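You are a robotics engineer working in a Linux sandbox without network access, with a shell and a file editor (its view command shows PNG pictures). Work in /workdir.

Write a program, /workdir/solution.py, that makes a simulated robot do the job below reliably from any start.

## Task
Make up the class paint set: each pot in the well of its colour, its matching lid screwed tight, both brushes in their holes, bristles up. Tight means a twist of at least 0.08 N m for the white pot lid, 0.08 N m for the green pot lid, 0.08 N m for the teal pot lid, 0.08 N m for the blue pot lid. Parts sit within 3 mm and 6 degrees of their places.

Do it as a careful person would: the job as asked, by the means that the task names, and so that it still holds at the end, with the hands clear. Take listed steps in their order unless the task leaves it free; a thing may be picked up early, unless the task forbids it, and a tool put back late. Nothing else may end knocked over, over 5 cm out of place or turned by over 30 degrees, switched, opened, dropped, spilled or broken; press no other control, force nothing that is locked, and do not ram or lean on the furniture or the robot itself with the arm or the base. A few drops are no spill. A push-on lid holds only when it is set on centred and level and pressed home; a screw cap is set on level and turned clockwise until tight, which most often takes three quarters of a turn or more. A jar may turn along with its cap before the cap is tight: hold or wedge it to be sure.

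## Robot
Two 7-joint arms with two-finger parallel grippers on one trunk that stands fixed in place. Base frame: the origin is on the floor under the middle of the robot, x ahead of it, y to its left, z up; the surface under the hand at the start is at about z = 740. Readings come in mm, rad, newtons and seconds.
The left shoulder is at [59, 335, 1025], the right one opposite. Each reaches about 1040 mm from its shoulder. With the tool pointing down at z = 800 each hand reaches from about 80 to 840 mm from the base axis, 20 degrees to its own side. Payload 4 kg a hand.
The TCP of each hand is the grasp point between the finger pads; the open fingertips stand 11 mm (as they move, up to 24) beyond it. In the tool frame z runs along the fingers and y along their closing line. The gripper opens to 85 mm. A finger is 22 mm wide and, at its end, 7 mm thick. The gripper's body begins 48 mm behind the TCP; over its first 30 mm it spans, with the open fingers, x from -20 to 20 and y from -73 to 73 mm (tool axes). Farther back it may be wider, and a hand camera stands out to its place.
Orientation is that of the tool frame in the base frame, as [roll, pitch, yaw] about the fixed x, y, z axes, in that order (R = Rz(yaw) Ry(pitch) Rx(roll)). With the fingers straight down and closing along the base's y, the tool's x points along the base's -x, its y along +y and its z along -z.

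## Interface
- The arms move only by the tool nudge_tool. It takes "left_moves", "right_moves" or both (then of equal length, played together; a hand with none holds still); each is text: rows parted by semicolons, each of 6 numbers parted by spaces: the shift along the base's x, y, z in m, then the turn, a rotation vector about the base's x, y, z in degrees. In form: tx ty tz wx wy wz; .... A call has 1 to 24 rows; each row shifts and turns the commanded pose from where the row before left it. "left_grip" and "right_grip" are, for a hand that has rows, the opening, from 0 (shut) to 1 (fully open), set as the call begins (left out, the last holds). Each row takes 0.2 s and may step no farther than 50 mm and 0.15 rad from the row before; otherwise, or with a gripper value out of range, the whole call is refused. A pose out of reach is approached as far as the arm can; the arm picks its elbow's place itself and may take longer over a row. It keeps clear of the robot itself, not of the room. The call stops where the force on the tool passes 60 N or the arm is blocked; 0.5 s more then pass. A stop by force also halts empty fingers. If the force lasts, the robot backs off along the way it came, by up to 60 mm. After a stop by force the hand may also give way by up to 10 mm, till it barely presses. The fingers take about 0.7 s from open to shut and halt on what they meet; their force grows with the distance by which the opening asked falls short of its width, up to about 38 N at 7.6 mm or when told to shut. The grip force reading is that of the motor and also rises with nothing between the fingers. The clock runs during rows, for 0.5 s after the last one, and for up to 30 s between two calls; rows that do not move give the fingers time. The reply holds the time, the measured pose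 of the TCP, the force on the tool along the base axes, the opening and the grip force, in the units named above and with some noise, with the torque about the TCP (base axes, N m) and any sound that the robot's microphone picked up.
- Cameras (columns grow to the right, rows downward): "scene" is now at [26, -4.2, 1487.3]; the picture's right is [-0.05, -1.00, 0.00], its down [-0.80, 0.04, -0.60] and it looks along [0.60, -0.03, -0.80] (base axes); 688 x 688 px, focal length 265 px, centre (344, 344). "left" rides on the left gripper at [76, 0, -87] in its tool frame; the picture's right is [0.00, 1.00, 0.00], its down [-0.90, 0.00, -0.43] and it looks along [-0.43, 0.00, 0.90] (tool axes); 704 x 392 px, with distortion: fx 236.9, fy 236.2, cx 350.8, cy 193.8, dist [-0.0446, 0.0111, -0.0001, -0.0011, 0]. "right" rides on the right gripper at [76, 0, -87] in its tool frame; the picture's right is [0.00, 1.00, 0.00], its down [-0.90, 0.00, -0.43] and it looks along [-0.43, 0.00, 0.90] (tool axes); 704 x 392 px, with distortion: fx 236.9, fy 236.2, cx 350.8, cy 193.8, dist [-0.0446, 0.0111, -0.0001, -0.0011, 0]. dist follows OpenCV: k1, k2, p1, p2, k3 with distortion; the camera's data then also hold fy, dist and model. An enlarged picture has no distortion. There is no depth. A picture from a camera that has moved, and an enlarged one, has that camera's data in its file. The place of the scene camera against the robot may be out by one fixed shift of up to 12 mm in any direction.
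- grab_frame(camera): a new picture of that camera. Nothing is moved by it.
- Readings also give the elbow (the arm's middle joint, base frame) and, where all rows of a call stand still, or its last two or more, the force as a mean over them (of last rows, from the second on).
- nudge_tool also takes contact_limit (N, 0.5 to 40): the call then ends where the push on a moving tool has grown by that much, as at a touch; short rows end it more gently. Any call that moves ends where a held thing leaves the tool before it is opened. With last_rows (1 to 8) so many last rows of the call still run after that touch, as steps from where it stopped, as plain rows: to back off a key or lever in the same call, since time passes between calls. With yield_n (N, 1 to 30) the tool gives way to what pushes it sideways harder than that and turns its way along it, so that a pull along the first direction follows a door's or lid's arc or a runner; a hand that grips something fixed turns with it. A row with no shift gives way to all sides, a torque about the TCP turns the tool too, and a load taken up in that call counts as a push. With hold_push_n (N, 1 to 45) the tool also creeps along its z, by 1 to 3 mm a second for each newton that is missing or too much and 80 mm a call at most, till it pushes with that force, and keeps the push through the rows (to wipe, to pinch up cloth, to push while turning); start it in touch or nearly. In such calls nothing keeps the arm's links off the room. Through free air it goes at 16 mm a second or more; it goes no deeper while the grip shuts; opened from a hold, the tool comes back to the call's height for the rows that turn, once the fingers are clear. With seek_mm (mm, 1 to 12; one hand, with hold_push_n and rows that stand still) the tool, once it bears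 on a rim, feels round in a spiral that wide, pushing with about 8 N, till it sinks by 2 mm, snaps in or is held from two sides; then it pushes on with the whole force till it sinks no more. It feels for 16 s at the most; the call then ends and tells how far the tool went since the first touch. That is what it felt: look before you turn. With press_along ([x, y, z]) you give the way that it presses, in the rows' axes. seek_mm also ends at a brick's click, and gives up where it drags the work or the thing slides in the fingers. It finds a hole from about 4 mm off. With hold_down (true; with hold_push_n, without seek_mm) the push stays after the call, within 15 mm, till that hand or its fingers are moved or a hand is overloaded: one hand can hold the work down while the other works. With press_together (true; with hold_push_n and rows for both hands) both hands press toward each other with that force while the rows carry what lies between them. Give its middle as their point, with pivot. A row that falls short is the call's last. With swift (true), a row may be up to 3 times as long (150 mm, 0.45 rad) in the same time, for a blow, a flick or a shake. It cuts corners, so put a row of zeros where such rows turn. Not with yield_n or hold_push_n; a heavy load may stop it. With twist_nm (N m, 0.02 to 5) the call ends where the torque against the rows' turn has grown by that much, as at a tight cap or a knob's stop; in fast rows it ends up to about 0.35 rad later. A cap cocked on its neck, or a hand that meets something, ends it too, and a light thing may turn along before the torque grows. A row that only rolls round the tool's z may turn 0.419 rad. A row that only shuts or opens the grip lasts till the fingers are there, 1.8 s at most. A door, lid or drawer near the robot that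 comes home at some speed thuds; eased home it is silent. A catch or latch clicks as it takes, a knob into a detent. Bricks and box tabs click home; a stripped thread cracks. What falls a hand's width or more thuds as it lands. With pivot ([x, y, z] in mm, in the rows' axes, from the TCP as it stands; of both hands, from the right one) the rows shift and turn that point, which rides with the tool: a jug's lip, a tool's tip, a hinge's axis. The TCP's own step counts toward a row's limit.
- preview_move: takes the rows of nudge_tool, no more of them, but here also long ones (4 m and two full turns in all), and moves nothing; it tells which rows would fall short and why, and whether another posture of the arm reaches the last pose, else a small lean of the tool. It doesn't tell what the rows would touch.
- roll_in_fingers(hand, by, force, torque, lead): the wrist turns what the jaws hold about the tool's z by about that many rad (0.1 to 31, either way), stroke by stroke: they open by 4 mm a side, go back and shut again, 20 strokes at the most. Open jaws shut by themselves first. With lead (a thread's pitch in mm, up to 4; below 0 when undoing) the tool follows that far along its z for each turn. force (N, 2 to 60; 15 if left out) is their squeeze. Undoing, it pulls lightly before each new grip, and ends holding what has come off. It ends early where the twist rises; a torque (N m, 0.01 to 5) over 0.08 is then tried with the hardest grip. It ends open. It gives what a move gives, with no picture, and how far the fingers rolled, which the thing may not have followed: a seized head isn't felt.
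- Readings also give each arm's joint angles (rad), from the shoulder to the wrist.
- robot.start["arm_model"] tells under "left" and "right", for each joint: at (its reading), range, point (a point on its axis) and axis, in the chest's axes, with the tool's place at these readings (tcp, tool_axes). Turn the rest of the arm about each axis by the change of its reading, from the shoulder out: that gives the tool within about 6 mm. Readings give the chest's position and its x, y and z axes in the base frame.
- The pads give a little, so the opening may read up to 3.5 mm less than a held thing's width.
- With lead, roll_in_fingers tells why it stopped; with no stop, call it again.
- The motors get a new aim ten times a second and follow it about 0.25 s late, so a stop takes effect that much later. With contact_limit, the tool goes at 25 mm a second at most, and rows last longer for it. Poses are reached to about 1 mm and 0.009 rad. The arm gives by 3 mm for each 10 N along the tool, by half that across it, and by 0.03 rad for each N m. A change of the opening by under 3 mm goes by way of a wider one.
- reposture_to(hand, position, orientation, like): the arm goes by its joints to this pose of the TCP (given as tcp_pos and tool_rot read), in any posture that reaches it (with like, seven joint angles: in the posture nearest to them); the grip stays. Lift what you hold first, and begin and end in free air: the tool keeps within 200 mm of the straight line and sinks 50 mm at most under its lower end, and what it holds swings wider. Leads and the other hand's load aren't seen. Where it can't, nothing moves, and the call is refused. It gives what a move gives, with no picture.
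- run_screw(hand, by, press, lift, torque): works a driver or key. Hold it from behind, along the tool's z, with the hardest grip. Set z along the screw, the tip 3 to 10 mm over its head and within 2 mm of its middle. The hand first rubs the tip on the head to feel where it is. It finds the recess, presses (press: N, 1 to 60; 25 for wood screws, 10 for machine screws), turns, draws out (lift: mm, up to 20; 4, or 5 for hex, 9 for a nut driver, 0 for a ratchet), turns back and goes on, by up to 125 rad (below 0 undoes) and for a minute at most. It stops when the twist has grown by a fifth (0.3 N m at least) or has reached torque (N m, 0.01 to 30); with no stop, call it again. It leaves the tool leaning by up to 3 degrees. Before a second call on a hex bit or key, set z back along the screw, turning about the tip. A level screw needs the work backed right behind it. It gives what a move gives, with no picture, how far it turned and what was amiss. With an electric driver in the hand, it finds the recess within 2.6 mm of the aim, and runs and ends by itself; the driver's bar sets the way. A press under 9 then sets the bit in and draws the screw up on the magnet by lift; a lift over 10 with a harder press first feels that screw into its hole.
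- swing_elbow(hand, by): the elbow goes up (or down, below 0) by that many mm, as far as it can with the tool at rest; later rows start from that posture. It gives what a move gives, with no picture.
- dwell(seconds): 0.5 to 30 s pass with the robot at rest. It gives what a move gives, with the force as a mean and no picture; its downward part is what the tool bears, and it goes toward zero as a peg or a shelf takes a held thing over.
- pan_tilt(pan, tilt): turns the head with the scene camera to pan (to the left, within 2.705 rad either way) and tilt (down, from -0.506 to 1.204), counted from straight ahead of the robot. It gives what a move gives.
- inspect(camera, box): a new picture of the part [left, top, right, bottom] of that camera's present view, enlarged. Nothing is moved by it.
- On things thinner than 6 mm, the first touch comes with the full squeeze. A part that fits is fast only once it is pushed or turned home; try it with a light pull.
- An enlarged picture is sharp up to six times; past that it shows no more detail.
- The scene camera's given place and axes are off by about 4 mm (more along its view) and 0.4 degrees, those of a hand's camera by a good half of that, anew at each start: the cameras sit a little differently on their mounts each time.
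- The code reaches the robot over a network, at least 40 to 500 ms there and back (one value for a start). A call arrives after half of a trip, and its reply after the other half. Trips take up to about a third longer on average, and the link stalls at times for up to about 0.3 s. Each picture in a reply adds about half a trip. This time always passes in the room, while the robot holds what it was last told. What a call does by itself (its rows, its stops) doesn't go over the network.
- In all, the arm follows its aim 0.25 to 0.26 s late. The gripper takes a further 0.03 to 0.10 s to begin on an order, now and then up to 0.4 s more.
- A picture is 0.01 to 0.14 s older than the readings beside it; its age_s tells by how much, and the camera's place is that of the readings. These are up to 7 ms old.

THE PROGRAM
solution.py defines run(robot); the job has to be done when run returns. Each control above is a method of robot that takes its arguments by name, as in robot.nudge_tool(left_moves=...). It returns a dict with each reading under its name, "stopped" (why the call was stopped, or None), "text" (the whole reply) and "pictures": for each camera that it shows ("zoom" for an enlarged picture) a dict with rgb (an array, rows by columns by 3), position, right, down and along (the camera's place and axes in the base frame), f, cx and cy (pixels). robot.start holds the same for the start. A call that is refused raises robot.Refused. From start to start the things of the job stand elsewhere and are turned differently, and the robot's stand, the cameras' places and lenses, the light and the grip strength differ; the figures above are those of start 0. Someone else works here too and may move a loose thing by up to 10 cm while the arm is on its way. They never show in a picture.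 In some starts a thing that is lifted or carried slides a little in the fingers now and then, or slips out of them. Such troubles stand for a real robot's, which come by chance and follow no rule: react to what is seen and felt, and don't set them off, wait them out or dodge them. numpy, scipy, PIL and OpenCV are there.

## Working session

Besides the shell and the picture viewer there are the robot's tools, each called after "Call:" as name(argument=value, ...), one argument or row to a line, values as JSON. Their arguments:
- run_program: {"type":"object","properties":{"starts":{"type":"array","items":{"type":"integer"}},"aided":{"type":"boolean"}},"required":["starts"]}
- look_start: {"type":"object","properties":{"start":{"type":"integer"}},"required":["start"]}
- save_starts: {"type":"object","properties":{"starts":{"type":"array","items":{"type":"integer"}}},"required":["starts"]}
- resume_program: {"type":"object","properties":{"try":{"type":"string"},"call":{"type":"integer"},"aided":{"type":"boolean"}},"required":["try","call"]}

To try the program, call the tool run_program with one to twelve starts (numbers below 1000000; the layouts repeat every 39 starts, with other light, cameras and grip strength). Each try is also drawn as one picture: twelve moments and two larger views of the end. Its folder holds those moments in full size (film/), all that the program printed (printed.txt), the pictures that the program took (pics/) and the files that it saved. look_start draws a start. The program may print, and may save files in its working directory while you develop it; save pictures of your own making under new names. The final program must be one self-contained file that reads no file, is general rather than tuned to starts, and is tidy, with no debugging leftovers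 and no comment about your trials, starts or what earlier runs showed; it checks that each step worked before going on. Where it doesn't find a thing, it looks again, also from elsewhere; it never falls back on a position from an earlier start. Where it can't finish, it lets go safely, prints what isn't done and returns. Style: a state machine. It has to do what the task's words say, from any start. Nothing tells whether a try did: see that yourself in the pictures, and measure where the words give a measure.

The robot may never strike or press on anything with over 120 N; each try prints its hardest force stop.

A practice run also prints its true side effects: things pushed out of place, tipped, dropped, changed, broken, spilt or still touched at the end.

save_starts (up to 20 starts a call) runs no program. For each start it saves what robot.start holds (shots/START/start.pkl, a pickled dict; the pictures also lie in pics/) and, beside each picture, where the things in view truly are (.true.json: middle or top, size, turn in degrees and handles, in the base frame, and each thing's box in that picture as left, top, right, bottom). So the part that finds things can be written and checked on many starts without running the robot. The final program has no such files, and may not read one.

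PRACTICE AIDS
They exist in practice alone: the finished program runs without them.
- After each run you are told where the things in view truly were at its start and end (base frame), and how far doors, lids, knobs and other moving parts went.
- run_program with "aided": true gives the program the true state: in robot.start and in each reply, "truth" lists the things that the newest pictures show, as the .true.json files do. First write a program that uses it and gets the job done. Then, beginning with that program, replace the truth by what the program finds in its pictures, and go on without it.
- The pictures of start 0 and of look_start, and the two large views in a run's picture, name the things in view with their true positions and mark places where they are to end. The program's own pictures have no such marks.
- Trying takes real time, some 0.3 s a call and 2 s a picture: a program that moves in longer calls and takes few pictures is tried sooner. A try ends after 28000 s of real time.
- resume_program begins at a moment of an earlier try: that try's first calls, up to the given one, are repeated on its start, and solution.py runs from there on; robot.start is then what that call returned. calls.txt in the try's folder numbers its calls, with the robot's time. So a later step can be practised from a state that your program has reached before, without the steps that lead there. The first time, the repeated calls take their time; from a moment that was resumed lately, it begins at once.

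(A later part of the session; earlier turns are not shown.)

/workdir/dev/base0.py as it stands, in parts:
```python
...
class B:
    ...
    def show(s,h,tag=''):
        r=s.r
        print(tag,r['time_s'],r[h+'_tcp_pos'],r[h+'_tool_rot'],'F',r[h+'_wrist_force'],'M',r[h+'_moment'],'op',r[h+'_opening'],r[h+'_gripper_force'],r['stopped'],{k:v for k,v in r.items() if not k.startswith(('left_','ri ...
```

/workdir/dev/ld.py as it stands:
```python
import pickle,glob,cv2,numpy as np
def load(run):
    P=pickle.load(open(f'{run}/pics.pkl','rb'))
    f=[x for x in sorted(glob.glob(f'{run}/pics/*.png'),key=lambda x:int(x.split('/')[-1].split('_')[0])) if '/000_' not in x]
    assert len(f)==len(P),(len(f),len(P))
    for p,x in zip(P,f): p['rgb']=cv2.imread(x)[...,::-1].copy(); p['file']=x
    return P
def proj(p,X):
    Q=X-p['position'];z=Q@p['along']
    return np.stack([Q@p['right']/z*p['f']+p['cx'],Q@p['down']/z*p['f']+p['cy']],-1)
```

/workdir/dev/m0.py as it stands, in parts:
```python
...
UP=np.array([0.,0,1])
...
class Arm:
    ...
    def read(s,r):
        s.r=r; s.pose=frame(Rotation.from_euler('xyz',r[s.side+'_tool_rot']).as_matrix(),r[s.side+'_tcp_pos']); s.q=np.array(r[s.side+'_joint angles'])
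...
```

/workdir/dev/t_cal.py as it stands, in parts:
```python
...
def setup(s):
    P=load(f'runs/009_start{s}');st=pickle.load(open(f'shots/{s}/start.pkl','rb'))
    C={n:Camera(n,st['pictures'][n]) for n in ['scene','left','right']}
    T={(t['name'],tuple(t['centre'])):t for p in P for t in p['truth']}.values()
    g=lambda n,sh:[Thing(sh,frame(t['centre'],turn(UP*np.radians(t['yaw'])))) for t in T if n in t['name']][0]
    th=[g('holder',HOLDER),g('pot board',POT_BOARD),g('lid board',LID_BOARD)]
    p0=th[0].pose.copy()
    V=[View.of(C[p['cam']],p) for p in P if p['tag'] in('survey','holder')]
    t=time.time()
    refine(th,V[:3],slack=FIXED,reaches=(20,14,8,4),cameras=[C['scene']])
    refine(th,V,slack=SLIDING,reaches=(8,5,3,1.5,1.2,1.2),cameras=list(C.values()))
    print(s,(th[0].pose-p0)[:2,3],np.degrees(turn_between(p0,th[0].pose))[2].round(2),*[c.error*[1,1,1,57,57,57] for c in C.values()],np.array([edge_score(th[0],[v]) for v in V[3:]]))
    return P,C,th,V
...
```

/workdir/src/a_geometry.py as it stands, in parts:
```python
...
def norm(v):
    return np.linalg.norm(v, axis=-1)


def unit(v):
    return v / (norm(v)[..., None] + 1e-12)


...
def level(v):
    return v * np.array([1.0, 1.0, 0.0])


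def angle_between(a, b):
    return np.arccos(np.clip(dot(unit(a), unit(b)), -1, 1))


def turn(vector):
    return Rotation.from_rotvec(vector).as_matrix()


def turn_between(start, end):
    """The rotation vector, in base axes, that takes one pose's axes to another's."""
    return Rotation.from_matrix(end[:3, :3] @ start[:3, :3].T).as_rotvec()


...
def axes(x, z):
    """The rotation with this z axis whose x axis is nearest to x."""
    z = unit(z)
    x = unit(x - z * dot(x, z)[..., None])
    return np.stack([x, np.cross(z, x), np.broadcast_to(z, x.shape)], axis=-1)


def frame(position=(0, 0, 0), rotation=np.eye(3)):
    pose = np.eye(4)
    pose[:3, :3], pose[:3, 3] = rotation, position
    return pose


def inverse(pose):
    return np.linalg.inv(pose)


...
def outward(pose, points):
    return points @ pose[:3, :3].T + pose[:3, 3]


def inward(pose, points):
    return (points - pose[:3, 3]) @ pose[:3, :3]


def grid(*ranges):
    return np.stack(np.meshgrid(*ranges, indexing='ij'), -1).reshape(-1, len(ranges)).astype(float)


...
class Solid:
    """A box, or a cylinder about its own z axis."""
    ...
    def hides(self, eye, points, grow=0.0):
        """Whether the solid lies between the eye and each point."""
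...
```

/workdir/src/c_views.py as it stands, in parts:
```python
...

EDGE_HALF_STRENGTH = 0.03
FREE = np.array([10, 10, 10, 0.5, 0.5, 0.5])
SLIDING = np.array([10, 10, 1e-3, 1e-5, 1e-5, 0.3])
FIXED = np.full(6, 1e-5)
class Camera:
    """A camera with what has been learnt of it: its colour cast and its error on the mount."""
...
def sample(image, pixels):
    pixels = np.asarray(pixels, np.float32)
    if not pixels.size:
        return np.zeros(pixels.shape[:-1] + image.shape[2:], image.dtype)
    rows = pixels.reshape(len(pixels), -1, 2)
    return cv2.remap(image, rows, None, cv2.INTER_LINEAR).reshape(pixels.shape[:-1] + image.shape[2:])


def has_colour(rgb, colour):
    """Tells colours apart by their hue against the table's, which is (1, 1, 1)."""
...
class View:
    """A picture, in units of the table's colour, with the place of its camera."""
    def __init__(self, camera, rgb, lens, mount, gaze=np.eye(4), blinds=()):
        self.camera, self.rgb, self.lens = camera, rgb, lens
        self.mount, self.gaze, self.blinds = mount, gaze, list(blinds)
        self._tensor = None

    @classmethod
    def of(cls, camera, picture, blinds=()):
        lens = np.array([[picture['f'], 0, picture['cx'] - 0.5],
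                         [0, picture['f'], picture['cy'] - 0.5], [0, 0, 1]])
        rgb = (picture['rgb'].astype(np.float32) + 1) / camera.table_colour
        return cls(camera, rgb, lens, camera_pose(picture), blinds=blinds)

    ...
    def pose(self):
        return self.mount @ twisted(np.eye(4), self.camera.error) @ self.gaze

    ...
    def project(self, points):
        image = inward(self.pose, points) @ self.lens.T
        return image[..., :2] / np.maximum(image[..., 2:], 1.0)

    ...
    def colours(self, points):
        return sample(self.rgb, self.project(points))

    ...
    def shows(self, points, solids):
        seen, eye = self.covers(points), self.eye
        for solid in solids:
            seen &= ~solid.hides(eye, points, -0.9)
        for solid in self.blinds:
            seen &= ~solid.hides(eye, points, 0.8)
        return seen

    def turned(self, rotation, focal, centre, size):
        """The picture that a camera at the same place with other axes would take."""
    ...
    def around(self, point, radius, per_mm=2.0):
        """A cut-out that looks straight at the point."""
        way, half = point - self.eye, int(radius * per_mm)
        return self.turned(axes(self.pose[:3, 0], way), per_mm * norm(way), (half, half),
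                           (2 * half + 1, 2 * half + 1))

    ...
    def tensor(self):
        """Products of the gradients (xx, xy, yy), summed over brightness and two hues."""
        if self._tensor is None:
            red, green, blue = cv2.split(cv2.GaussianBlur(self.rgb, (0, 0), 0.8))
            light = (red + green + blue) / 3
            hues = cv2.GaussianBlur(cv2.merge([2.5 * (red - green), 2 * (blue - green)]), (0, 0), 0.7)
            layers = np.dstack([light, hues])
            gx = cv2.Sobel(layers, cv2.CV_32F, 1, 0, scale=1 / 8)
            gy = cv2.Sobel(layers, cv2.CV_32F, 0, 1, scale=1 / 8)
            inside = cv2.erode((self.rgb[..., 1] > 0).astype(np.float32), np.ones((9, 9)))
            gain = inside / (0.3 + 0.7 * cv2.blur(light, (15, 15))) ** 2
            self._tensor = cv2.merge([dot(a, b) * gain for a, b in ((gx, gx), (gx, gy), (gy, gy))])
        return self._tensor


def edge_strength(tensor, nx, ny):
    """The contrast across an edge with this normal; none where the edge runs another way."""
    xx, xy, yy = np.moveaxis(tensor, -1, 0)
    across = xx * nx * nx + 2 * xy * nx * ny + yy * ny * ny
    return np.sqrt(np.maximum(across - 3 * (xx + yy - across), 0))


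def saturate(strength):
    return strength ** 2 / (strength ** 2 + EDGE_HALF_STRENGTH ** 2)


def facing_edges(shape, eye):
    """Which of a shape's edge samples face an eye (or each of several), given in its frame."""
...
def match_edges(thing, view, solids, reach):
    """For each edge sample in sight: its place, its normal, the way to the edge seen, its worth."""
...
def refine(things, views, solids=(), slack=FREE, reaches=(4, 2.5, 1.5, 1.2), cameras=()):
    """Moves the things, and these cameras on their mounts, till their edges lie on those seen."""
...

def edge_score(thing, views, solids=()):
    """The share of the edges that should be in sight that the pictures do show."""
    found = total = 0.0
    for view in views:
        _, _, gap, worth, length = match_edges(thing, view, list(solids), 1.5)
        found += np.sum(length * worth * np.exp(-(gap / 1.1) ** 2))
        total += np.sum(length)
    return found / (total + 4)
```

View /workdir/v/a.png

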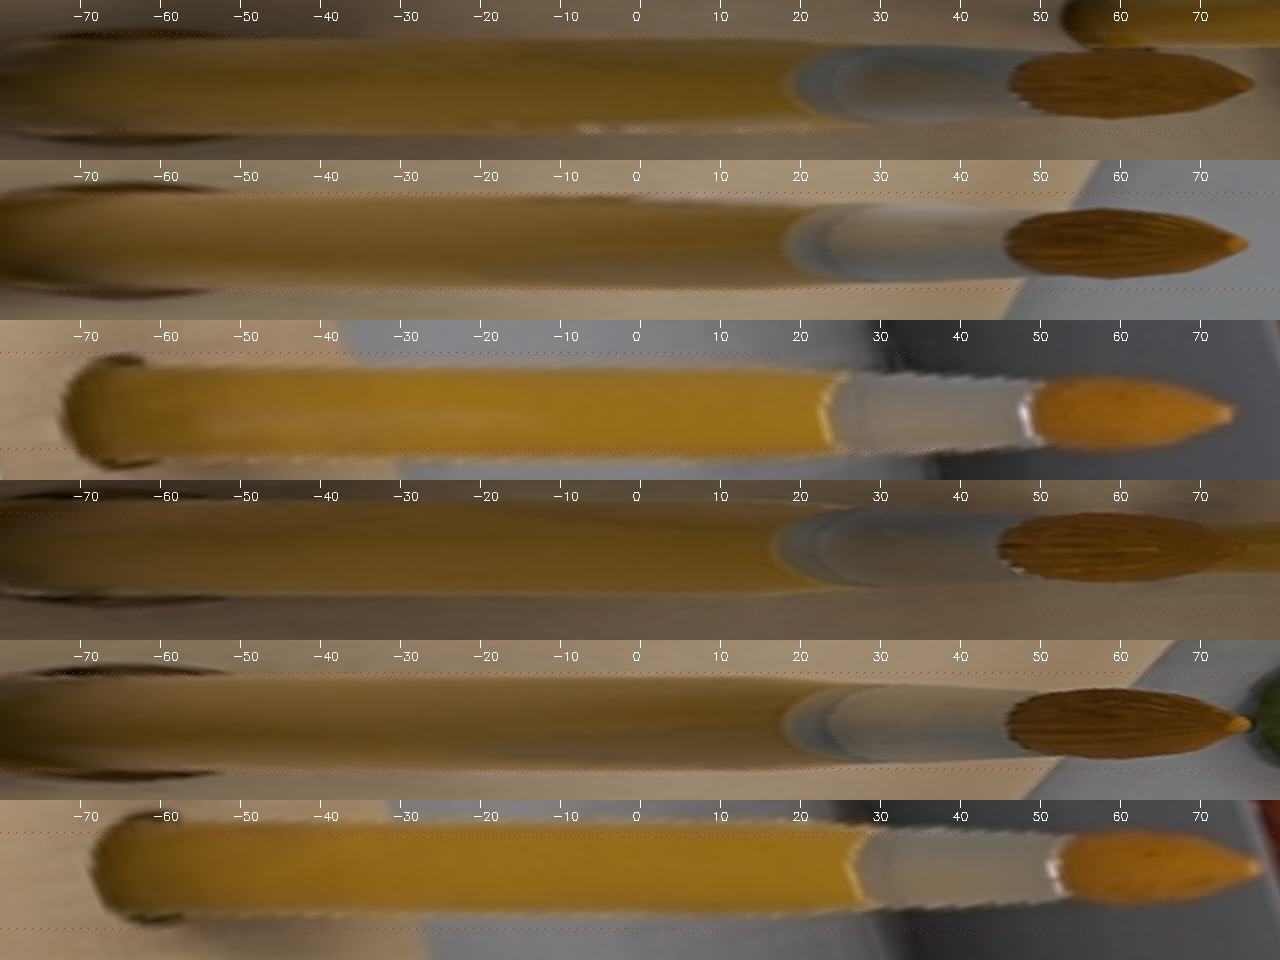

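```bash
cd /workdir && cat > src/b_shapes.py <<'EOF'
# ------------------------------------------------------------------------- the things' shapes

TABLE_Z = 740.0
COLOURS = ('white', 'green', 'teal', 'blue')
WELLS = grid([-99, -33, 33, 99], [-12], [14])
PATCHES = WELLS - 37 * Y
HOLES = grid([-66, 66], [44], [14])
WELL_DEPTH = 16.0
SHOULDER, NECK_RADIUS = 15.0, 13.5
LABEL_LOW, LABEL_HIGH, LABEL_HALF = -8.0, 11.0, 16.0


def edge_samples(points, tangents, side_a, side_b, sharp):
    """Rows of point, tangent, the normals of the two faces that meet there, and sharpness.

    A sharp edge shows where either face is seen, a smooth one only where it is the outline.
    """
    columns = np.broadcast_arrays(points, tangents, side_a, side_b)
    return np.hstack([*columns, np.full((len(columns[0]), 1), float(sharp))])


def line_edge(a, b, side_a, side_b, step=3.0, sharp=True):
    count = max(int(norm(b - a) / step), 1)
    along = (np.arange(count)[:, None] + 0.5) / count
    return edge_samples(a + (b - a) * along, unit(b - a), side_a, side_b, sharp)


def ring_edge(centre, radius, side_a=None, side_b=None, step=3.0):
    """A circle between two faces; one that is left out is the round wall."""
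    out = compass(int(2 * np.pi * radius / step))
    return edge_samples(centre + out * radius, np.cross(UP, out), out if side_a is None else side_a,
                        out if side_b is None else side_b, True)


def wall_edges(*profile):
    """The outline of a round wall, given as pairs of height and radius."""
    out = compass(96)
    return np.vstack([line_edge(out[i] * r0 + UP * z0, out[i] * r1 + UP * z1, out[i - 2], out[i + 2],
                                sharp=False)
                      for (z0, r0), (z1, r1) in zip(profile, profile[1:]) for i in range(0, 96, 4)])


def rectangle_edges(centre, half_a, half_b, step):
    face = unit(np.cross(half_a, half_b))
    corners = [centre + a * half_a + b * half_b for a, b in ((1, 1), (-1, 1), (-1, -1), (1, -1))]
    return np.vstack([line_edge(corners[i - 1], corners[i], face, face, step) for i in range(4)])


def rounded_box_edges(box, radius):
    rows, core = [], box.half - radius
    for k, sign_a, sign_b in itertools.product(range(3), (-1, 1), (-1, 1)):
        along, a, b = np.eye(3)[k], np.eye(3)[k - 1] * sign_a, np.eye(3)[k - 2] * sign_b
        normals = [a * np.cos(t) + b * np.sin(t) for t in np.linspace(0, np.pi / 2, 5)]
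        for i in (1, 3):
            middle = box.pose[:3, 3] + (a + b) * core + normals[i] * radius
            rows.append(line_edge(middle - along * core, middle + along * core,
                                  normals[i - 1], normals[i + 1], sharp=False))
    return np.vstack(rows)


def wall_spots(count, radius, heights, across=(0,)):
    """Rows of point and normal on so many sides of a wall."""
    return np.array([np.r_[out * radius + np.cross(UP, out) * a + UP * z, out]
                     for out in compass(count) for z in heights for a in across])


def face_spots(height, radii):
    """Rows of point and normal on the top or the bottom."""
    return np.array([np.r_[out * radius + UP * height, UP * np.sign(height)]
                     for out in compass(8) for radius in radii])


class Shape:
    """Solids for hiding and touching, edges to fit, and spots that bear paint or print."""

    def __init__(self, name, solids, edges, paint=(), ink=(), step=4.0):
        self.name, self.solids, self.edges = name, solids, np.vstack(edges)
        self.spots = np.vstack([np.zeros((0, 6)), *paint, *ink])
        self.is_ink = np.arange(len(self.spots)) >= sum(map(len, paint))
        self.skin = np.vstack([outward(solid.pose, solid.skin(step)) for solid in solids])
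        self.radius = norm(self.skin).max()


def pot_shape():
    body = Solid.box((-18, -18, -26), (18, 18, SHOULDER))
    edges = [rounded_box_edges(body, 2.0), wall_edges((SHOULDER, NECK_RADIUS), (26, NECK_RADIUS)),
             ring_edge(26 * UP, NECK_RADIUS - 0.3, UP)]
    edges += [rectangle_edges(out * 18 + UP * (LABEL_LOW + LABEL_HIGH) / 2,
                              np.cross(UP, out) * LABEL_HALF, UP * (LABEL_HIGH - LABEL_LOW) / 2, 4.5)
              for out in compass(4)]
    paint = [wall_spots(4, 18, (-22, -18, -14), (-12, -6, 0, 6, 12)), face_spots(-26, (6, 13)),
             wall_spots(12, NECK_RADIUS, [21])]
    ink = [wall_spots(4, 18, (-3, 1, 5), (-10, -5, 0, 5, 10))]
    return Shape('pot', [body, Solid.rod(NECK_RADIUS, SHOULDER, 26)], edges, paint, ink)


def lid_shape():
    edges = [wall_edges((-6, 17), (6, 17)), ring_edge(6.3 * UP, 16.7, UP), ring_edge(-6.5 * UP, 17, -UP),
             ring_edge(-6.5 * UP, 14.2, -UP, -UP)]
    paint = [wall_spots(16, 17, [0]), face_spots(6.5, (5, 10, 14)), face_spots(-6.5, (5, 10, 15.5))]
    return Shape('lid', [Solid.rod(17, -6.5, 6.5)], edges, paint)


def brush_shape():
    edges = [wall_edges((-75, 5.7), (21, 5.7), (29, 5.1), (53.5, 4), (58, 4.2), (65, 3.4), (75, 0.5)),
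             ring_edge(29 * UP, 5.1), ring_edge(53.5 * UP, 4.0)]
    paint = [wall_spots(6, 5.7, range(-70, 26, 5))]
    return Shape('brush', [Solid.rod(5.7, -75, 29), Solid.rod(4, 29, 75)], edges, paint)


def slab_shape(name, half, marks=()):
    top = rectangle_edges(half[2] * UP, half[0] * X, half[1] * Y, 6.0)
    return Shape(name, [Solid(frame(), half)], [top, *marks], step=6.0)


POT, LID, BRUSH = pot_shape(), lid_shape(), brush_shape()
HOLDER = slab_shape('holder', (140, 65, 14),
                    [rectangle_edges(well, 18.5 * X, 18.5 * Y, 4.0) for well in WELLS]
                    + [ring_edge(hole, 6.5, UP, UP, 2.0) for hole in HOLES])
POT_BOARD = slab_shape('pot board', (100, 110, 6))
LID_BOARD = slab_shape('lid board', (100, 110, 9))


class Thing:
    def __init__(self, shape, pose, colour='wood', score=0.0):
        self.shape, self.pose, self.colour, self.score = shape, pose, colour, score

    def __str__(self):
        return f'{self.colour} {self.shape.name}'

    @property
    def centre(self):
        return self.pose[:3, 3]

    @property
    def axis(self):
        return self.pose[:3, 2]

    @property
    def solids(self):
        return [solid.at(self.pose) for solid in self.shape.solids]

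    @property
    def skin(self):
        return outward(self.pose, self.shape.skin)

    def at(self, pose):
        return Thing(self.shape, pose, self.colour, self.score)


def solids_of(things):
    return [solid for thing in things for solid in thing.solids]


EOF
python - <<'EOF'
s=open('/workdir/src/c_views.py').read()
s=s.replace("""        self._tensor = None
""","""        self._tensor, self._skins = None, {}
""")
s=s.replace("""        return self._tensor

""","""        return self._tensor

    def surfaces(self, colour):
        \"\"\"Two layers from 0 to 1: plain paint of this colour, and fine dark print.\"\"\"
        if colour not in self._skins:
            rgb = cv2.GaussianBlur(self.rgb, (0, 0), 0.7)
            light = rgb.min(-1)
            closed = cv2.morphologyEx(light, cv2.MORPH_CLOSE, np.ones((5, 5)))
            ink = saturate(0.6 * cv2.GaussianBlur((closed - light) / (closed + 0.2), (0, 0), 2.5))
            paint = cv2.blur(has_colour(cv2.blur(rgb, (3, 3)), colour).astype(np.float32), (3, 3))
            self._skins[colour] = np.dstack([paint * (1 - ink) if colour == 'white' else paint, ink])
        return self._skins[colour]

""",1)
s=s[:s.index("def edge_score")]+'''def match_spots(thing, view, solids):
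    """For each spot of paint or print in sight: how well it looks the part, how squarely it is seen."""
    points = outward(thing.pose, thing.shape.spots[:, :3])
    facing = dot(thing.shape.spots[:, 3:] @ thing.pose[:3, :3].T, unit(view.eye - points))
    layers = sample(view.surfaces(thing.colour), view.project(points))
    return (np.where(thing.shape.is_ink, layers[:, 1], layers[:, 0]),
            np.maximum(facing, 0) * view.shows(points, solids + thing.solids))


Evidence = namedtuple('Evidence', 'gain edges surface')


def evidence(thing, views, solids=()):
    """How much speaks for the thing in all, and the shares of its edges and surface that show."""
    found, total = np.zeros(2), np.zeros(2)
    for view in views:
        _, _, gap, worth, length = match_edges(thing, view, list(solids), 1.5)
        found[0] += np.sum(length * worth * np.exp(-(gap / 1.1) ** 2))
        total[0] += np.sum(length)
        if len(thing.shape.spots):
            worth, area = match_spots(thing, view, list(solids))
            found[1] += np.sum(area * worth)
            total[1] += np.sum(area)
    return Evidence(np.sum(found - CHANCE * total), *(found / (total + 1)))


'''
s=s.replace("EDGE_HALF_STRENGTH = 0.03\n","EDGE_HALF_STRENGTH = 0.03\nCHANCE = 0.25\n")
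open('/workdir/src/c_views.py','w').write(s)
EOF
cat > src/d_finding.py <<'EOF'
# ----------------------------------------------------------------------------- finding things

WORK_LOW, WORK_HIGH = np.array([280, -680]), np.array([1000, 680])


def mosaic(views):
    """Joins pictures from one place into one that looks straight down at the table."""
    eye, per_mm = views[0].eye, 1.5
    centre = (WORK_HIGH - eye[:2])[::-1] * per_mm
    size = tuple(int(length * per_mm) for length in (WORK_HIGH - WORK_LOW)[::-1])
    tiles = [view.turned(axes(-Y, -UP), per_mm * (eye[2] - TABLE_Z), centre, size) for view in views]
    for tile in tiles[1:]:
        np.copyto(tiles[0].rgb, tile.rgb, where=tiles[0].rgb == 0)
    return tiles[0]


def attitudes(tilts, step, spins=(0,)):
    """Rotations whose z axis leans by each of the tilts to all sides. All angles are degrees."""
    return np.array([Rotation.from_euler('ZYZ', (way, tilt, spin), degrees=True).as_matrix()
                     for tilt in tilts for spin in spins for way in
                     np.linspace(0, 360, int(360 * np.sin(np.radians(tilt)) / step) + 1, endpoint=False)])


ATTITUDES = {POT: attitudes([*range(0, 136, 15), 180], 15, range(0, 90, 15)),
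             LID: attitudes(range(0, 181, 10), 10),
             BRUSH: attitudes([0, 80, 90, 100], 3),
             HOLDER: attitudes([0], 1, range(0, 360, 3)),
             POT_BOARD: attitudes([0], 1, range(0, 180, 3)),
             LID_BOARD: attitudes([0], 1, range(0, 180, 3))}


def template_gains(thing, view, rotations, shifts, cell):
    """A rough measure of the evidence for the thing in each rotation and at each shift."""
    shape, eye = thing.shape, view.eye
    stride = max(round(cell * view.lens[0, 0] / inward(view.pose, thing.centre)[2]), 1)
    layers = [cv2.dilate(saturate(edge_strength(view.tensor, -ty, tx)), np.ones((stride | 1,) * 2))
              for tx, ty, _ in compass(16)[:8].astype(np.float32)]
    layers += cv2.split(view.surfaces(thing.colour)) if len(shape.spots) else []
    layers = np.stack([cv2.GaussianBlur(layer, (0, 0), 0.4 * stride)[::stride, ::stride]
                       for layer in layers]) - np.float32(CHANCE + 0.1)

    def cells(pixels):
        return np.rint(pixels / stride).astype(int) @ (1, layers.shape[2])

    moves, move_of = np.unique(cells(view.project(thing.centre + shifts) - view.project(thing.centre)),
                               return_inverse=True)
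    eyes = (eye - thing.centre) @ rotations
    features = np.vstack([shape.edges[:, :6], shape.spots])
    squareness = unit(eyes) @ shape.spots[:, 3:].T
    which, index = np.nonzero(np.hstack([facing_edges(shape, eyes), squareness > 0.1]))
    for solid in shape.solids:
        seen = ~solid.hides(eyes[which], features[index, :3], -0.9)
        which, index = which[seen], index[seen]
    offsets, ways = np.einsum('nij,nkj->kni', rotations[which], features[index].reshape(-1, 2, 3))
    pixels = view.project(thing.centre + offsets)
    tx, ty = (view.project(thing.centre + offsets + ways) - pixels).T
    cosine, is_edge = ways @ unit(eye - thing.centre), index < len(shape.edges)
    layer = np.where(is_edge, np.rint(np.arctan2(ty, tx) * 8 / np.pi).astype(int) % 8,
                     8 + np.r_[np.zeros(len(shape.edges), int), shape.is_ink][index])
    weights = np.where(is_edge, np.sqrt(np.abs(1 - cosine ** 2)), cosine).astype(np.float32)
    places, ends = cells(pixels) + layer * layers[0].size, np.searchsorted(which, range(1, len(rotations)))
    return np.array([weight @ layers.take(place[:, None] + moves, mode='clip')
                     for weight, place in zip(np.split(weights, ends), np.split(places, ends))])[:, move_of]


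def best_guesses(thing, views, rotations, shifts, cell, count):
    """The likeliest poses among those given, with axes that differ."""
    gains = sum(template_gains(thing, view, rotations, shifts, cell) for view in views)
    best, guesses = gains.max(1), []
    while len(guesses) < count and np.isfinite(best).any():
        k = best.argmax()
        guesses.append(thing.at(frame(thing.centre + shifts[gains[k].argmax()], rotations[k])))
        best[angle_between(rotations[:, :, 2], rotations[k, :, 2]) < 0.45] = -np.inf
    return guesses


def find_slab(shape, view, centres, rotations=None):
    """The best fit of the holder or a board with its middle at one of these places."""
    middle = np.r_[centres.mean(0)[:2], TABLE_Z + shape.solids[0].half[2]]
    rotations = ATTITUDES[shape] if rotations is None else rotations
    slab, = best_guesses(Thing(shape, frame(middle)), [view], rotations, level(centres - middle), 4, 1)
    refine([slab], [view], slack=SLIDING, reaches=(6, 4, 2.5, 1.5))
    return slab


def locate(thing, views, solids, shifts, rotations=None, count=6):
    """The best fit of a part near the place where it is thought to be."""
    views = [view.around(thing.centre, thing.shape.radius + norm(shifts).max() + 5) for view in views]
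    rotations = ATTITUDES[thing.shape] if rotations is None else rotations
    guesses = best_guesses(thing, views, rotations, shifts, 2, count)
    for guess in guesses:
        refine([guess], views, solids)
        guess.score = evidence(guess, views, solids)
    return sorted(guesses, key=lambda guess: -guess.score.gain)


EOF
cat > dev/tc.py <<'EOF'
import sys;sys.path.insert(0,'dev')
from ld import load
import pickle,time,os
for f in ['a_geometry','b_shapes','c_views','d_finding']: exec(compile(open(f'src/{f}.py').read(),f'src/{f}.py','exec'))
np.set_printoptions(precision=2,suppress=True,linewidth=200)
ALL=[7,10,14,20,21,27,29,31,34,35,36]
def setup(s,cache=True):
    P=load(f'runs/009_start{s}');st=pickle.load(open(f'shots/{s}/start.pkl','rb'))
    C={n:Camera(n,st['pictures'][n]) for n in ['scene','left','right']}
    for p in P:
        if p['cam']!='scene': p['position']=outward(p['tool'],np.array([76,0,-87.]))
    T=list({(t['name'],tuple(t['centre'])):t for p in P for t in p['truth']}.values())
    V=[View.of(C[p['cam']],p) for p in P if p['tag'] in('survey','holder')]
    m=mosaic([V[1],V[0],V[2]])
    fn=f'dev/cal{s}.pkl'
    if cache and os.path.exists(fn):
        poses,errs=pickle.load(open(fn,'rb'))
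        for c,e in zip(C.values(),errs): c.error=e
        return P,C,[Thing(sh,p) for sh,p in zip((HOLDER,POT_BOARD,LID_BOARD),poses)],m,T
    g=lambda n,sh:[Thing(sh,frame(t['centre'],turn(UP*np.radians(t['yaw'])))) for t in T if n in t['name']][0]
    tr=[g('holder',HOLDER),g('pot board',POT_BOARD),g('lid board',LID_BOARD)]
    t=time.time()
    cs=grid(range(400,780,4),range(-520,520,4),[0])
    h=find_slab(HOLDER,m,cs[abs(cs[:,1])<300])
    th=[h,find_slab(POT_BOARD,m,cs[cs[:,1]>h.centre[1]+100]),find_slab(LID_BOARD,m,cs[cs[:,1]<h.centre[1]-100])]
    t1=time.time()-t
    HV=[v.around(h.centre,190) for v in V[3:]]
    h2=find_slab(HOLDER,HV[1],h.centre+grid(range(-32,33,2),range(-32,33,2),[0]),h.pose[None,:3,:3])
    ch=h2.pose@inverse(h.pose)
    for x in th: x.pose=ch@x.pose
    e=inverse(m.mount)@ch@m.mount;C['scene'].error=np.r_[e[:3,3],turn_between(np.eye(4),e)]
    refine(th,[m]+HV,slack=SLIDING,reaches=(8,5,3,1.5,1.2,1.2),cameras=list(C.values()))
    print(s,*[(a.pose-b.pose)[:2,3].round(1) for a,b in zip(th,tr)],np.degrees(turn_between(tr[0].pose,th[0].pose))[2].round(2),*[(c.error*[1,1,1,57,57,57]).round(1) for c in C.values()],np.array([evidence(x,[m]).edges for x in th]),round(min(evidence(th[0],[v]).edges for v in HV),2),round(t1),round(time.time()-t))
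    pickle.dump(([x.pose for x in th],[c.error for c in C.values()]),open(fn,'wb'))
    return P,C,th,m,T
def draw(v,things,gain=130,k=1):
    im=cv2.resize(np.clip(v.rgb*gain,0,255).astype(np.uint8)[...,::-1],None,fx=k,fy=k,interpolation=cv2.INTER_CUBIC)
    for t in things:
        p=match_edges(t,v,[],1)[0]
        for q in np.rint((v.project(p)+.5)*k-.5).astype(int): cv2.circle(im,tuple(map(int,q)),1 if k>1 else 0,(0,0,255),-1)
    return im
def sheet(ims,n,name='v/a.png'):
    h=max(i.shape[0] for i in ims);w=max(i.shape[1] for i in ims)
    ims=[np.pad(i,((0,h-i.shape[0]),(0,w-i.shape[1]),(0,0))) for i in ims]
    ims+=[ims[0]*0]*(-len(ims)%n)
    cv2.imwrite(name,np.vstack([np.hstack(ims[i:i+n]) for i in range(0,len(ims),n)]))
def kind(n): return (POT if 'enamel' in n else LID if 'pot lid' in n else BRUSH if 'brush' in n else None),('yellow' if 'brush' in n else n.split()[0])
if __name__=='__main__':
    for s in ALL: setup(s,False)
EOF
python dev/tc.py
```

```text
7 [-0.1 -0.1] [-0.4  0.5] [-1.   1.1] 0.31 [ 4.   4.8  8.6 -0.1 -0.1  0.1] [-0.8  2.5  0.8 -0.2 -0.1 -0. ] [ 0.7  1.7  1.  -0.1  0.  -0.2] [0.96 0.81 0.85] 0.87 3 4
10 [-0.2 -0.7] [ 0.1 -0.8] [-0.6  0.2] -0.09 [ 4.5  5.5 10.1  0.2  0.1  0.2] [-1.9  1.8 -2.7 -0.1 -0.2 -0.1] [-0.9  0.7 -1.  -0.2  0.  -0.1] [0.96 0.87 0.89] 0.86 3 4
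14 [ 0.6 -0.1] [-0.   0.1] [-0.   0.8] 0.23 [ 3.5  4.4  0.2 -0.1 -0.  -0.1] [ 0.1  0.3  4.3  0.   0.2 -0. ] [ 1.7  0.7 -0.9 -0.1 -0.1 -0.2] [0.96 0.81 0.9 ] 0.92 3 3
20 [ 0.3 -0.2] [ 0.5 -0.6] [-1.1 -0.3] -0.19 [-0.5  1.  14.1 -0.2 -0.2  0.2] [ 2.1 -1.9 -4.5 -0.3 -0.2  0.1] [-0.5  2.9  2.8 -0.1  0.1 -0. ] [0.95 0.94 0.83] 0.91 3 4
21 [-0.2  0.1] [-0.5  0.2] [-0.2  0.8] 0.03 [-2.4  1.9  4.7  0.1  0.1  0.1] [ 0.2 -1.5  2.4 -0.1  0.1  0. ] [-0.7 -0.6 -3.3 -0.  -0.1  0.2] [0.95 0.94 0.85] 0.88 3 4
27 [0.6 0.2] [-0.8  1. ] [0.2 0.7] 0.11 [ 0.9  4.7 -2.8 -0.1 -0.4  0.2] [ 2.  -2.9 -3.2 -0.1 -0.2 -0.2] [-0.  -2.   3.3 -0.1  0.1 -0.1] [0.96 0.92 0.86] 0.86 3 4
29 [0.  0.1] [0.2 0.2] [0.3 0.4] -0.23 [-0.2  1.5  8.5 -0.2  0.1  0.5] [ 0.6 -0.8  1.6 -0.1 -0.2  0. ] [ 0.1  0.  -2.4  0.   0.   0.1] [0.97 0.94 0.82] 0.91 3 4
31 [ 0.4 -0.2] [0.4 0. ] [-1.   0.2] -0.42 [-1.1  4.   3.8  0.3 -0.  -0.4] [-0.3 -0.6 -3.  -0.2 -0.2 -0.1] [-1.1  1.4 -1.5 -0.1 -0.2  0.1] [0.96 0.91 0.84] 0.91 3 4
34 [-0.1  0.5] [-1.4  0.2] [0.3 0.4] 0.18 [ 6.5  9.3  2.3 -0.1  0.  -0.3] [-3.8 -1.7  1.8  0.   0.1 -0. ] [-0.3  0.8  1.2  0.1 -0.  -0.2] [0.97 0.86 0.92] 0.87 3 4
35 [-0.5 -0.1] [ 1.1 -0.8] [-1.9 -0.4] -0.41 [-1.9  4.6 13.2  0.1  0.6  0.1] [-0.7  0.9 -2.  -0.1  0.3  0.1] [-1.5  1.   1.9 -0.2  0.   0.1] [0.96 0.95 0.9 ] 0.87 3 4
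36 [ 0.9 -0.2] [1. 0.] [-0.8  0.6] -0.03 [-1.6 10.3 -6.4 -0.3  0.2  0.1] [ 1.3 -1.4  3.3 -0.3 -0.1  0.2] [-0.9  1.1  7.9 -0.1  0.   0.2] [0.95 0.87 0.89] 0.9 3 4
```

```bash
cd /workdir && cat > dev/t5.py <<'EOF'
exec(open('dev/tc.py').read().split("if __name__")[0])
rng=np.random.default_rng(0);bad=[];E={};RES=[]
for s in [int(a) for a in sys.argv[1:]] or ALL:
    P,C,th,m,T=setup(s)
    Q=[p for p in P if 'target' in p]
    t0=time.time()
    for a,b in zip(Q[::2],Q[1::2]):
        t=a['target'];sh,col=kind(t['name']);c=np.array(t['centre'])
        V=[View.of(C[p['cam']],p) for p in (a,b)]
        r=range(-12,13,2)
        G=locate(Thing(sh,frame(c+rng.uniform(-6,6,3)),col),V,solids_of(th),grid(r,r,r))
        g=G[0];tilt=np.degrees(angle_between(g.axis,UP))
        rival=[x for x in G if angle_between(x.axis,g.axis)>.3]
        RES.append((s,t,g.pose))
        e=g.centre-c;E.setdefault(sh.name,[]).append(np.r_[e,tilt-t['tilt'],g.score])
        if norm(e)>2.5 or abs(tilt-t['tilt'])>4 or g.score.edges<.45 or g.score.surface<.5 or (rival and rival[0].score.gain>.88*g.score.gain):
            print(s,g,e,round(tilt),t['tilt'],np.array(g.score),rival and round(rival[0].score.gain))
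            bad+=[draw(v.around(c,40),[g],k=1.45) for v in V]
for k,v in E.items(): print(k,np.median(v,0),np.std(v,0))
print(time.time()-t0)
pickle.dump(RES,open('dev/res.pkl','wb'))
sheet(bad[:40],8)
EOF
python dev/t5.py
```

```text
7 green pot [-0.78  0.74  0.17] 1 0 [81.2   0.72  0.36] 36
7 yellow brush [-0.38  0.02  0.18] 0 0 [50.45  0.84  0.47] -7
7 yellow brush [-0.12  0.26  0.18] 0 0 [48.97  0.88  0.35] -7
7 blue lid [-0.28  0.75 -0.33] 43 44 [89.04  0.87  0.97] 83
10 blue pot [-0.21 -0.23 -1.15] 1 0 [70.17  0.66  0.27] 44
10 green pot [-0.44  0.3  -0.37] 1 0 [76.96  0.75  0.29] 27
10 white pot [-0.67 -0.04  1.24] 1 0 [75.69  0.7   0.27] 66
10 teal pot [-0.65 -0.11 -0.29] 1 0 [87.1   0.76  0.32] 42
10 green lid [ 0.15 -0.77 -0.52] 4 0 [78.19  0.76  0.95] 67
10 yellow brush [-0.39  0.18  0.05] 1 0 [44.89  0.82  0.36] -2
10 teal lid [-0.18 -0.64  0.17] 2 0 [95.02  0.83  0.96] 85
14 green pot [0.36 0.41 0.69] 2 0 [86.62  0.75  0.47] 55
14 blue pot [ 0.26  0.25 -0.44] 1 0 [87.31  0.77  0.24] 28
14 blue lid [-0.01  0.23  0.42] 0 0 [99.05  0.87  0.97] 90
14 teal lid [ 0.12 -0.19  0.26] 1 0 [99.65  0.87  0.97] 88
14 yellow brush [ 0.47 -0.2   0.39] 0 0 [47.73  0.87  0.34] -2
14 yellow brush [-0.07  0.61  0.18] 1 0 [49.14  0.87  0.35] 0
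20 teal lid [ 0.05 -0.35 -0.13] 1 0 [96.29  0.84  0.98] 93
20 green lid [-0.26 -0.41 -0.07] 48 46 [87.78  0.86  0.97] 83
20 yellow brush [ 0.01  0.12 -0.18] 1 0 [46.45  0.87  0.35] -2
20 yellow brush [0.04 0.73 0.64] 1 0 [50.58  0.85  0.41] 0
21 white pot [ 0.68  0.86 -0.67] 2 0 [77.52  0.7   0.34] 67
21 teal pot [ 0.2  -0.36 -0.98] 2 0 [100.3    0.79   0.39] 48
21 teal lid [-0.32  0.03  1.28] 1 0 [97.28  0.85  0.98] 92
21 blue lid [-0.3  -0.05  1.49] 0 0 [103.26   0.91   0.97] 91
21 white lid [-0.42  0.21 -0.77] 2 0 [68.51  0.9   0.49] 57
21 yellow brush [ 0.1  -0.62 -0.21] 0 0 [50.85  0.86  0.47] -4
21 yellow brush [-0.29 -0.33 -0.33] 0 0 [53.5   0.88  0.49] -5
27 teal pot [-0.07  0.34 -2.97] 91 90 [133.63   0.83   0.69] 61
27 white pot [0.08 0.37 0.85] 1 0 [61.57  0.61  0.29] 54
27 blue pot [ 0.21  0.55 -0.85] 1 0 [96.81  0.77  0.35] 39
27 blue lid [0.38 0.83 0.22] 1 0 [97.81  0.85  0.97] 86
27 green lid [ 0.12  0.61 -0.44] 1 0 [96.81  0.85  0.98] 96
27 yellow brush [ 0.45  0.51 -0.04] 0 0 [52.1   0.88  0.41] -7
27 teal lid [-0.08  0.58 -0.69] 2 0 [93.58  0.81  0.98] 91
27 yellow brush [ 0.81  0.98 -0.36] 0 0 [50.4   0.87  0.4 ] -7
27 white lid [ 0.03  1.04 -0.38] 43 44 [86.13  0.83  0.97] 79
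29 teal pot [ 0.28  1.12 -0.96] 1 0 [87.88  0.76  0.3 ] 36
29 white pot [ 0.22  0.96 -0.5 ] 0 0 [85.74  0.79  0.4 ] 74
29 white lid [0.54 0.16 0.8 ] 44 42 [81.98  0.78  0.96] 73
29 yellow brush [0.35 1.   0.25] 1 0 [48.93  0.88  0.37] -5
29 blue lid [-0.22  0.76 -0.73] 0 0 [80.2   0.89  0.94] 73
29 teal lid [-0.49  0.84 -0.38] 2 0 [91.22  0.89  0.97] 82
31 teal pot [-0.66  0.22 -0.54] 1 0 [86.43  0.73  0.49] 56
31 blue pot [-0.38 -0.02 -0.78] 2 0 [69.19  0.7   0.27] 25
31 green pot [-0.05  0.07  0.29] 1 0 [75.09  0.73  0.4 ] 48
31 blue lid [-0.12 -0.74 -0.22] 135 46 [78.89  0.58  0.97] 67
31 teal lid [-0.05 -0.15 -0.41] 46 44 [91.55  0.87  0.98] 84
31 yellow brush [-0.21  0.51 -0.94] 0 0 [49.17  0.87  0.41] -7
31 yellow brush [-0.32  1.13 -0.27] 0 0 [43.81  0.87  0.24] -13
34 teal pot [-0.03  0.7  -0.34] 2 0 [73.16  0.68  0.27] 37
34 blue pot [-0.64  0.35  0.12] 1 0 [79.51  0.71  0.34] 45
34 green pot [-0.43  0.63 -0.4 ] 1 0 [93.59  0.79  0.41] 34
34 blue lid [-0.12  0.31  0.06] 1 0 [104.11   0.92   0.97] 92
34 green lid [ 0.26  0.2  -0.61] 3 0 [86.11  0.85  0.98] 77
34 yellow brush [ 0.26  0.34 -0.47] 0 0 [49.25  0.87  0.41] -9
34 yellow brush [0.37 0.79 0.01] 0 0 [46.83  0.85  0.38] -9
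35 green pot [-0.13 -0.49 -0.32] 1 0 [86.77  0.76  0.31] 41
35 teal lid [-0.69 -0.57 -0.67] 1 0 [95.98  0.85  0.98] 88
35 yellow brush [-0.21  0.19  0.58] 0 0 [51.91  0.87  0.45] -3
35 yellow brush [-0.12  0.94  0.89] 1 0 [43.57  0.84  0.23] -5
35 green lid [-0.66 -0.65  0.52] 4 0 [90.81  0.79  0.97] 81
36 blue pot [ 0.27  0.32 -0.72] 2 0 [83.62  0.73  0.43] 50
36 green lid [0.54 0.07 0.16] 1 0 [98.22  0.85  0.98] 91
36 yellow brush [0.06 0.11 0.5 ] 1 0 [48.5   0.87  0.35] 9
36 teal lid [ 0.57 -0.15  0.31] 1 0 [95.72  0.83  0.97] 88
36 yellow brush [ 0.55 -0.01  0.5 ] 1 0 [48.23  0.86  0.38] 4
pot [-0.02  0.27 -0.42  1.02 88.18  0.74  0.53] [ 0.43  0.49  0.84  1.02 20.09  0.06  0.19]
lid [-0.12  0.05 -0.13  1.36 92.56  0.85  0.97] [ 0.36  0.5   0.6  13.12 13.77  0.06  0.08]
brush [ 0.02  0.25  0.11  0.36 49.15  0.87  0.39] [0.34 0.45 0.41 0.24 2.68 0.01 0.07]
4.164348602294922
```

View /workdir/v/a.png

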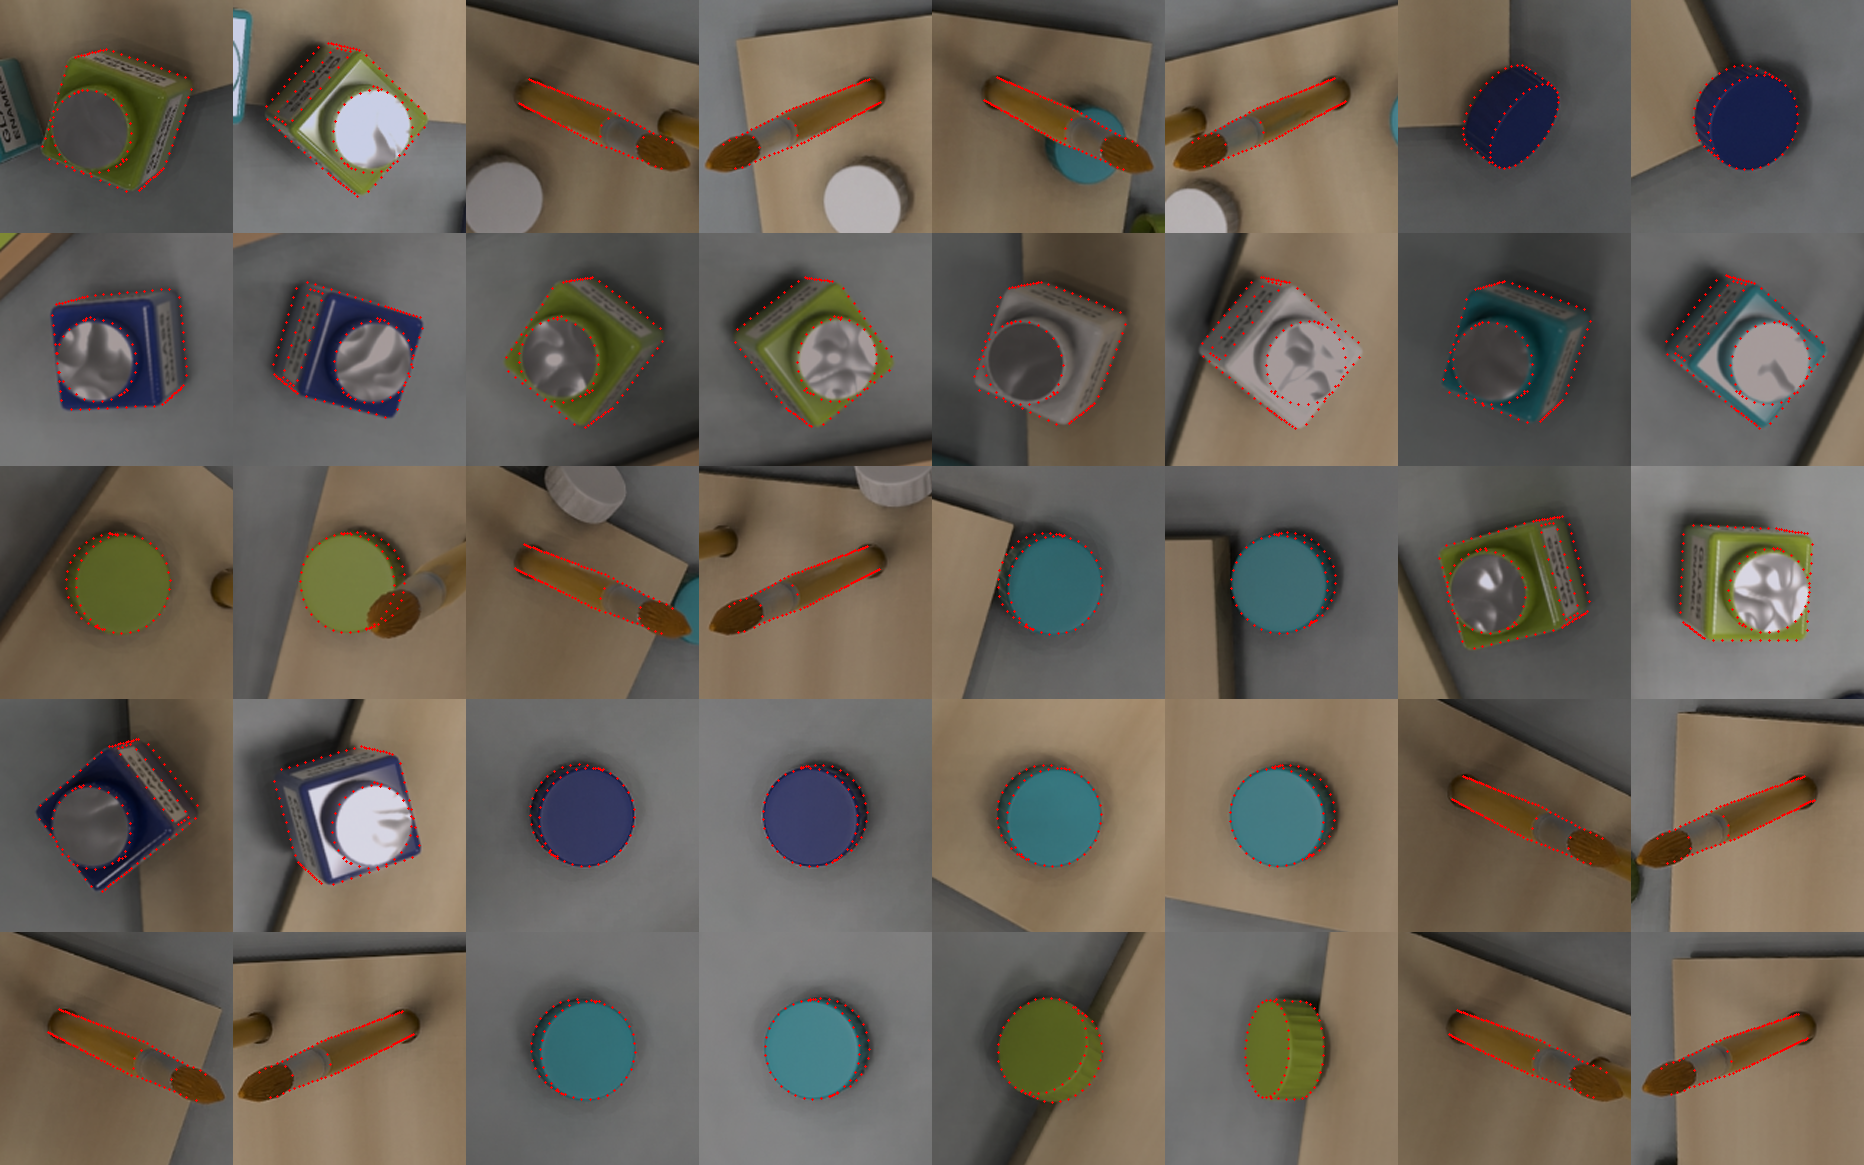

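```bash
cd /workdir && cat > dev/t6.py <<'EOF'
exec(open('dev/tc.py').read().split("if __name")[0])
RES=pickle.load(open('dev/res.pkl','rb'))
A=[];tex=[];G={}
for s in ALL:
    P,C,th,m,T=setup(s)
    Q=[p for p in P if 'target' in p]
    for a,b,(_,t,pose) in zip(Q[::2],Q[1::2],[r for r in RES if r[0]==s]):
        sh,col=kind(t['name']);g=Thing(sh,pose,col)
        V=[View.of(C[p['cam']],p).around(g.centre,50,3) for p in (a,b)]
        if sh is LID:
            if abs(np.degrees(angle_between(g.axis,UP))-t['tilt'])>20: g.pose=g.pose@frame(rotation=turn(X*np.pi))
            for v in V+[m]:
                c=g.axis@unit(v.eye-g.centre)
                pts=outward(g.pose,np.vstack([compass(24)*r for r in (4,7,10,12,13.5,15)])+UP*6.5*np.sign(c))
                l=np.log(v.colours(pts).max(-1));q=np.percentile(l,[20,80])
                A.append((v is m,c,q[1]-q[0],s))
        if sh is BRUSH: continue
        refine([g],V,reaches=(1.2,1))
        for v in V:
            p,n,gap,w,l=match_edges(g,v,[],1.2);q=inward(g.pose,p);nn=n@g.pose[:3,:3]
            for qq,n_,x,w_ in zip(q,nn,gap,w):
                if w_<.7: continue
                r=norm(qq[:2])
                if sh is LID: k='lid top' if qq[2]>6.2 else 'lid wall' if qq[2]>-6.2 else 'lid inner' if r<15 else 'lid bottom';sg=np.sign(level(qq)@n_)
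                elif r<14.5: k='foil' if qq[2]>25.9 else 'neck';sg=np.sign(level(qq)@n_)
                elif abs(qq[:2]).max()>17.99:
                    if col=='white':continue
                    k='lab hi' if abs(qq[2]-LABEL_HIGH)<.01 else 'lab lo' if abs(qq[2]-LABEL_LOW)<.01 else 'lab side';i=abs(qq[:2]).argmin()
                    d=UP if k!='lab side' else np.eye(3)[i]*np.sign(qq[i])
                    if abs(d@n_)<.6: continue
                    sg=1/(d@n_)
                else: k='foot' if qq[2]<-24 else 'shoulder' if qq[2]>SHOULDER-2 else 'corner';sg=np.sign((qq+5*UP)@n_)
                G.setdefault(k,[]).append(x*sg)
            if sh is POT and col=='teal' and t['tilt']==90 and len(tex)<4:
                o=max(compass(4),key=lambda o:o@inward(g.pose,v.eye));a_=np.cross(UP,o)
                tex.append(np.clip(130*v.colours(outward(g.pose,o*18+np.arange(30,-30,-.125)[:,None,None]*UP+np.arange(-25,25,.125)[:,None]*a_)),0,255).astype(np.uint8)[...,::-1])
for k,v in G.items(): print(k,len(v),np.percentile(v,[25,50,75]))
A=np.array(A)
for sc in (0,1):
    B=A[(A[:,0]==sc)&(abs(A[:,1])>.25)];print('top',np.sort(B[B[:,1]>0,2])[-8:],'in',np.sort(B[B[:,1]<0,2]))
sheet(tex,4)
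EOF
python dev/t6.py
```

```text
foot 1407 [-0.24 -0.12  0.  ]
shoulder 1709 [-0.24  0.    0.12]
corner 1662 [-0.48 -0.24  0.  ]
neck 414 [-0.48 -0.24  0.  ]
foil 1752 [-0.48 -0.24  0.  ]
lab hi 146 [-0.36 -0.12 -0.  ]
lab lo 124 [0.33 0.48 0.62]
lab side 248 [-0.66 -0.37  0.  ]
lid wall 697 [-0.24  0.    0.24]
lid top 2709 [0.   0.12 0.24]
lid bottom 1386 [-0.12 -0.06 -0.  ]
lid inner 238 [0.24 0.24 0.24]
top [0.06 0.06 0.07 0.07 0.07 0.07 0.12 0.12] in [0.17 0.41 0.44 0.52 0.54 0.56 0.6  0.66 0.82]
top [0.02 0.02 0.02 0.02 0.02 0.03 0.04 0.47] in [0.49 0.52 0.62 0.63]
```

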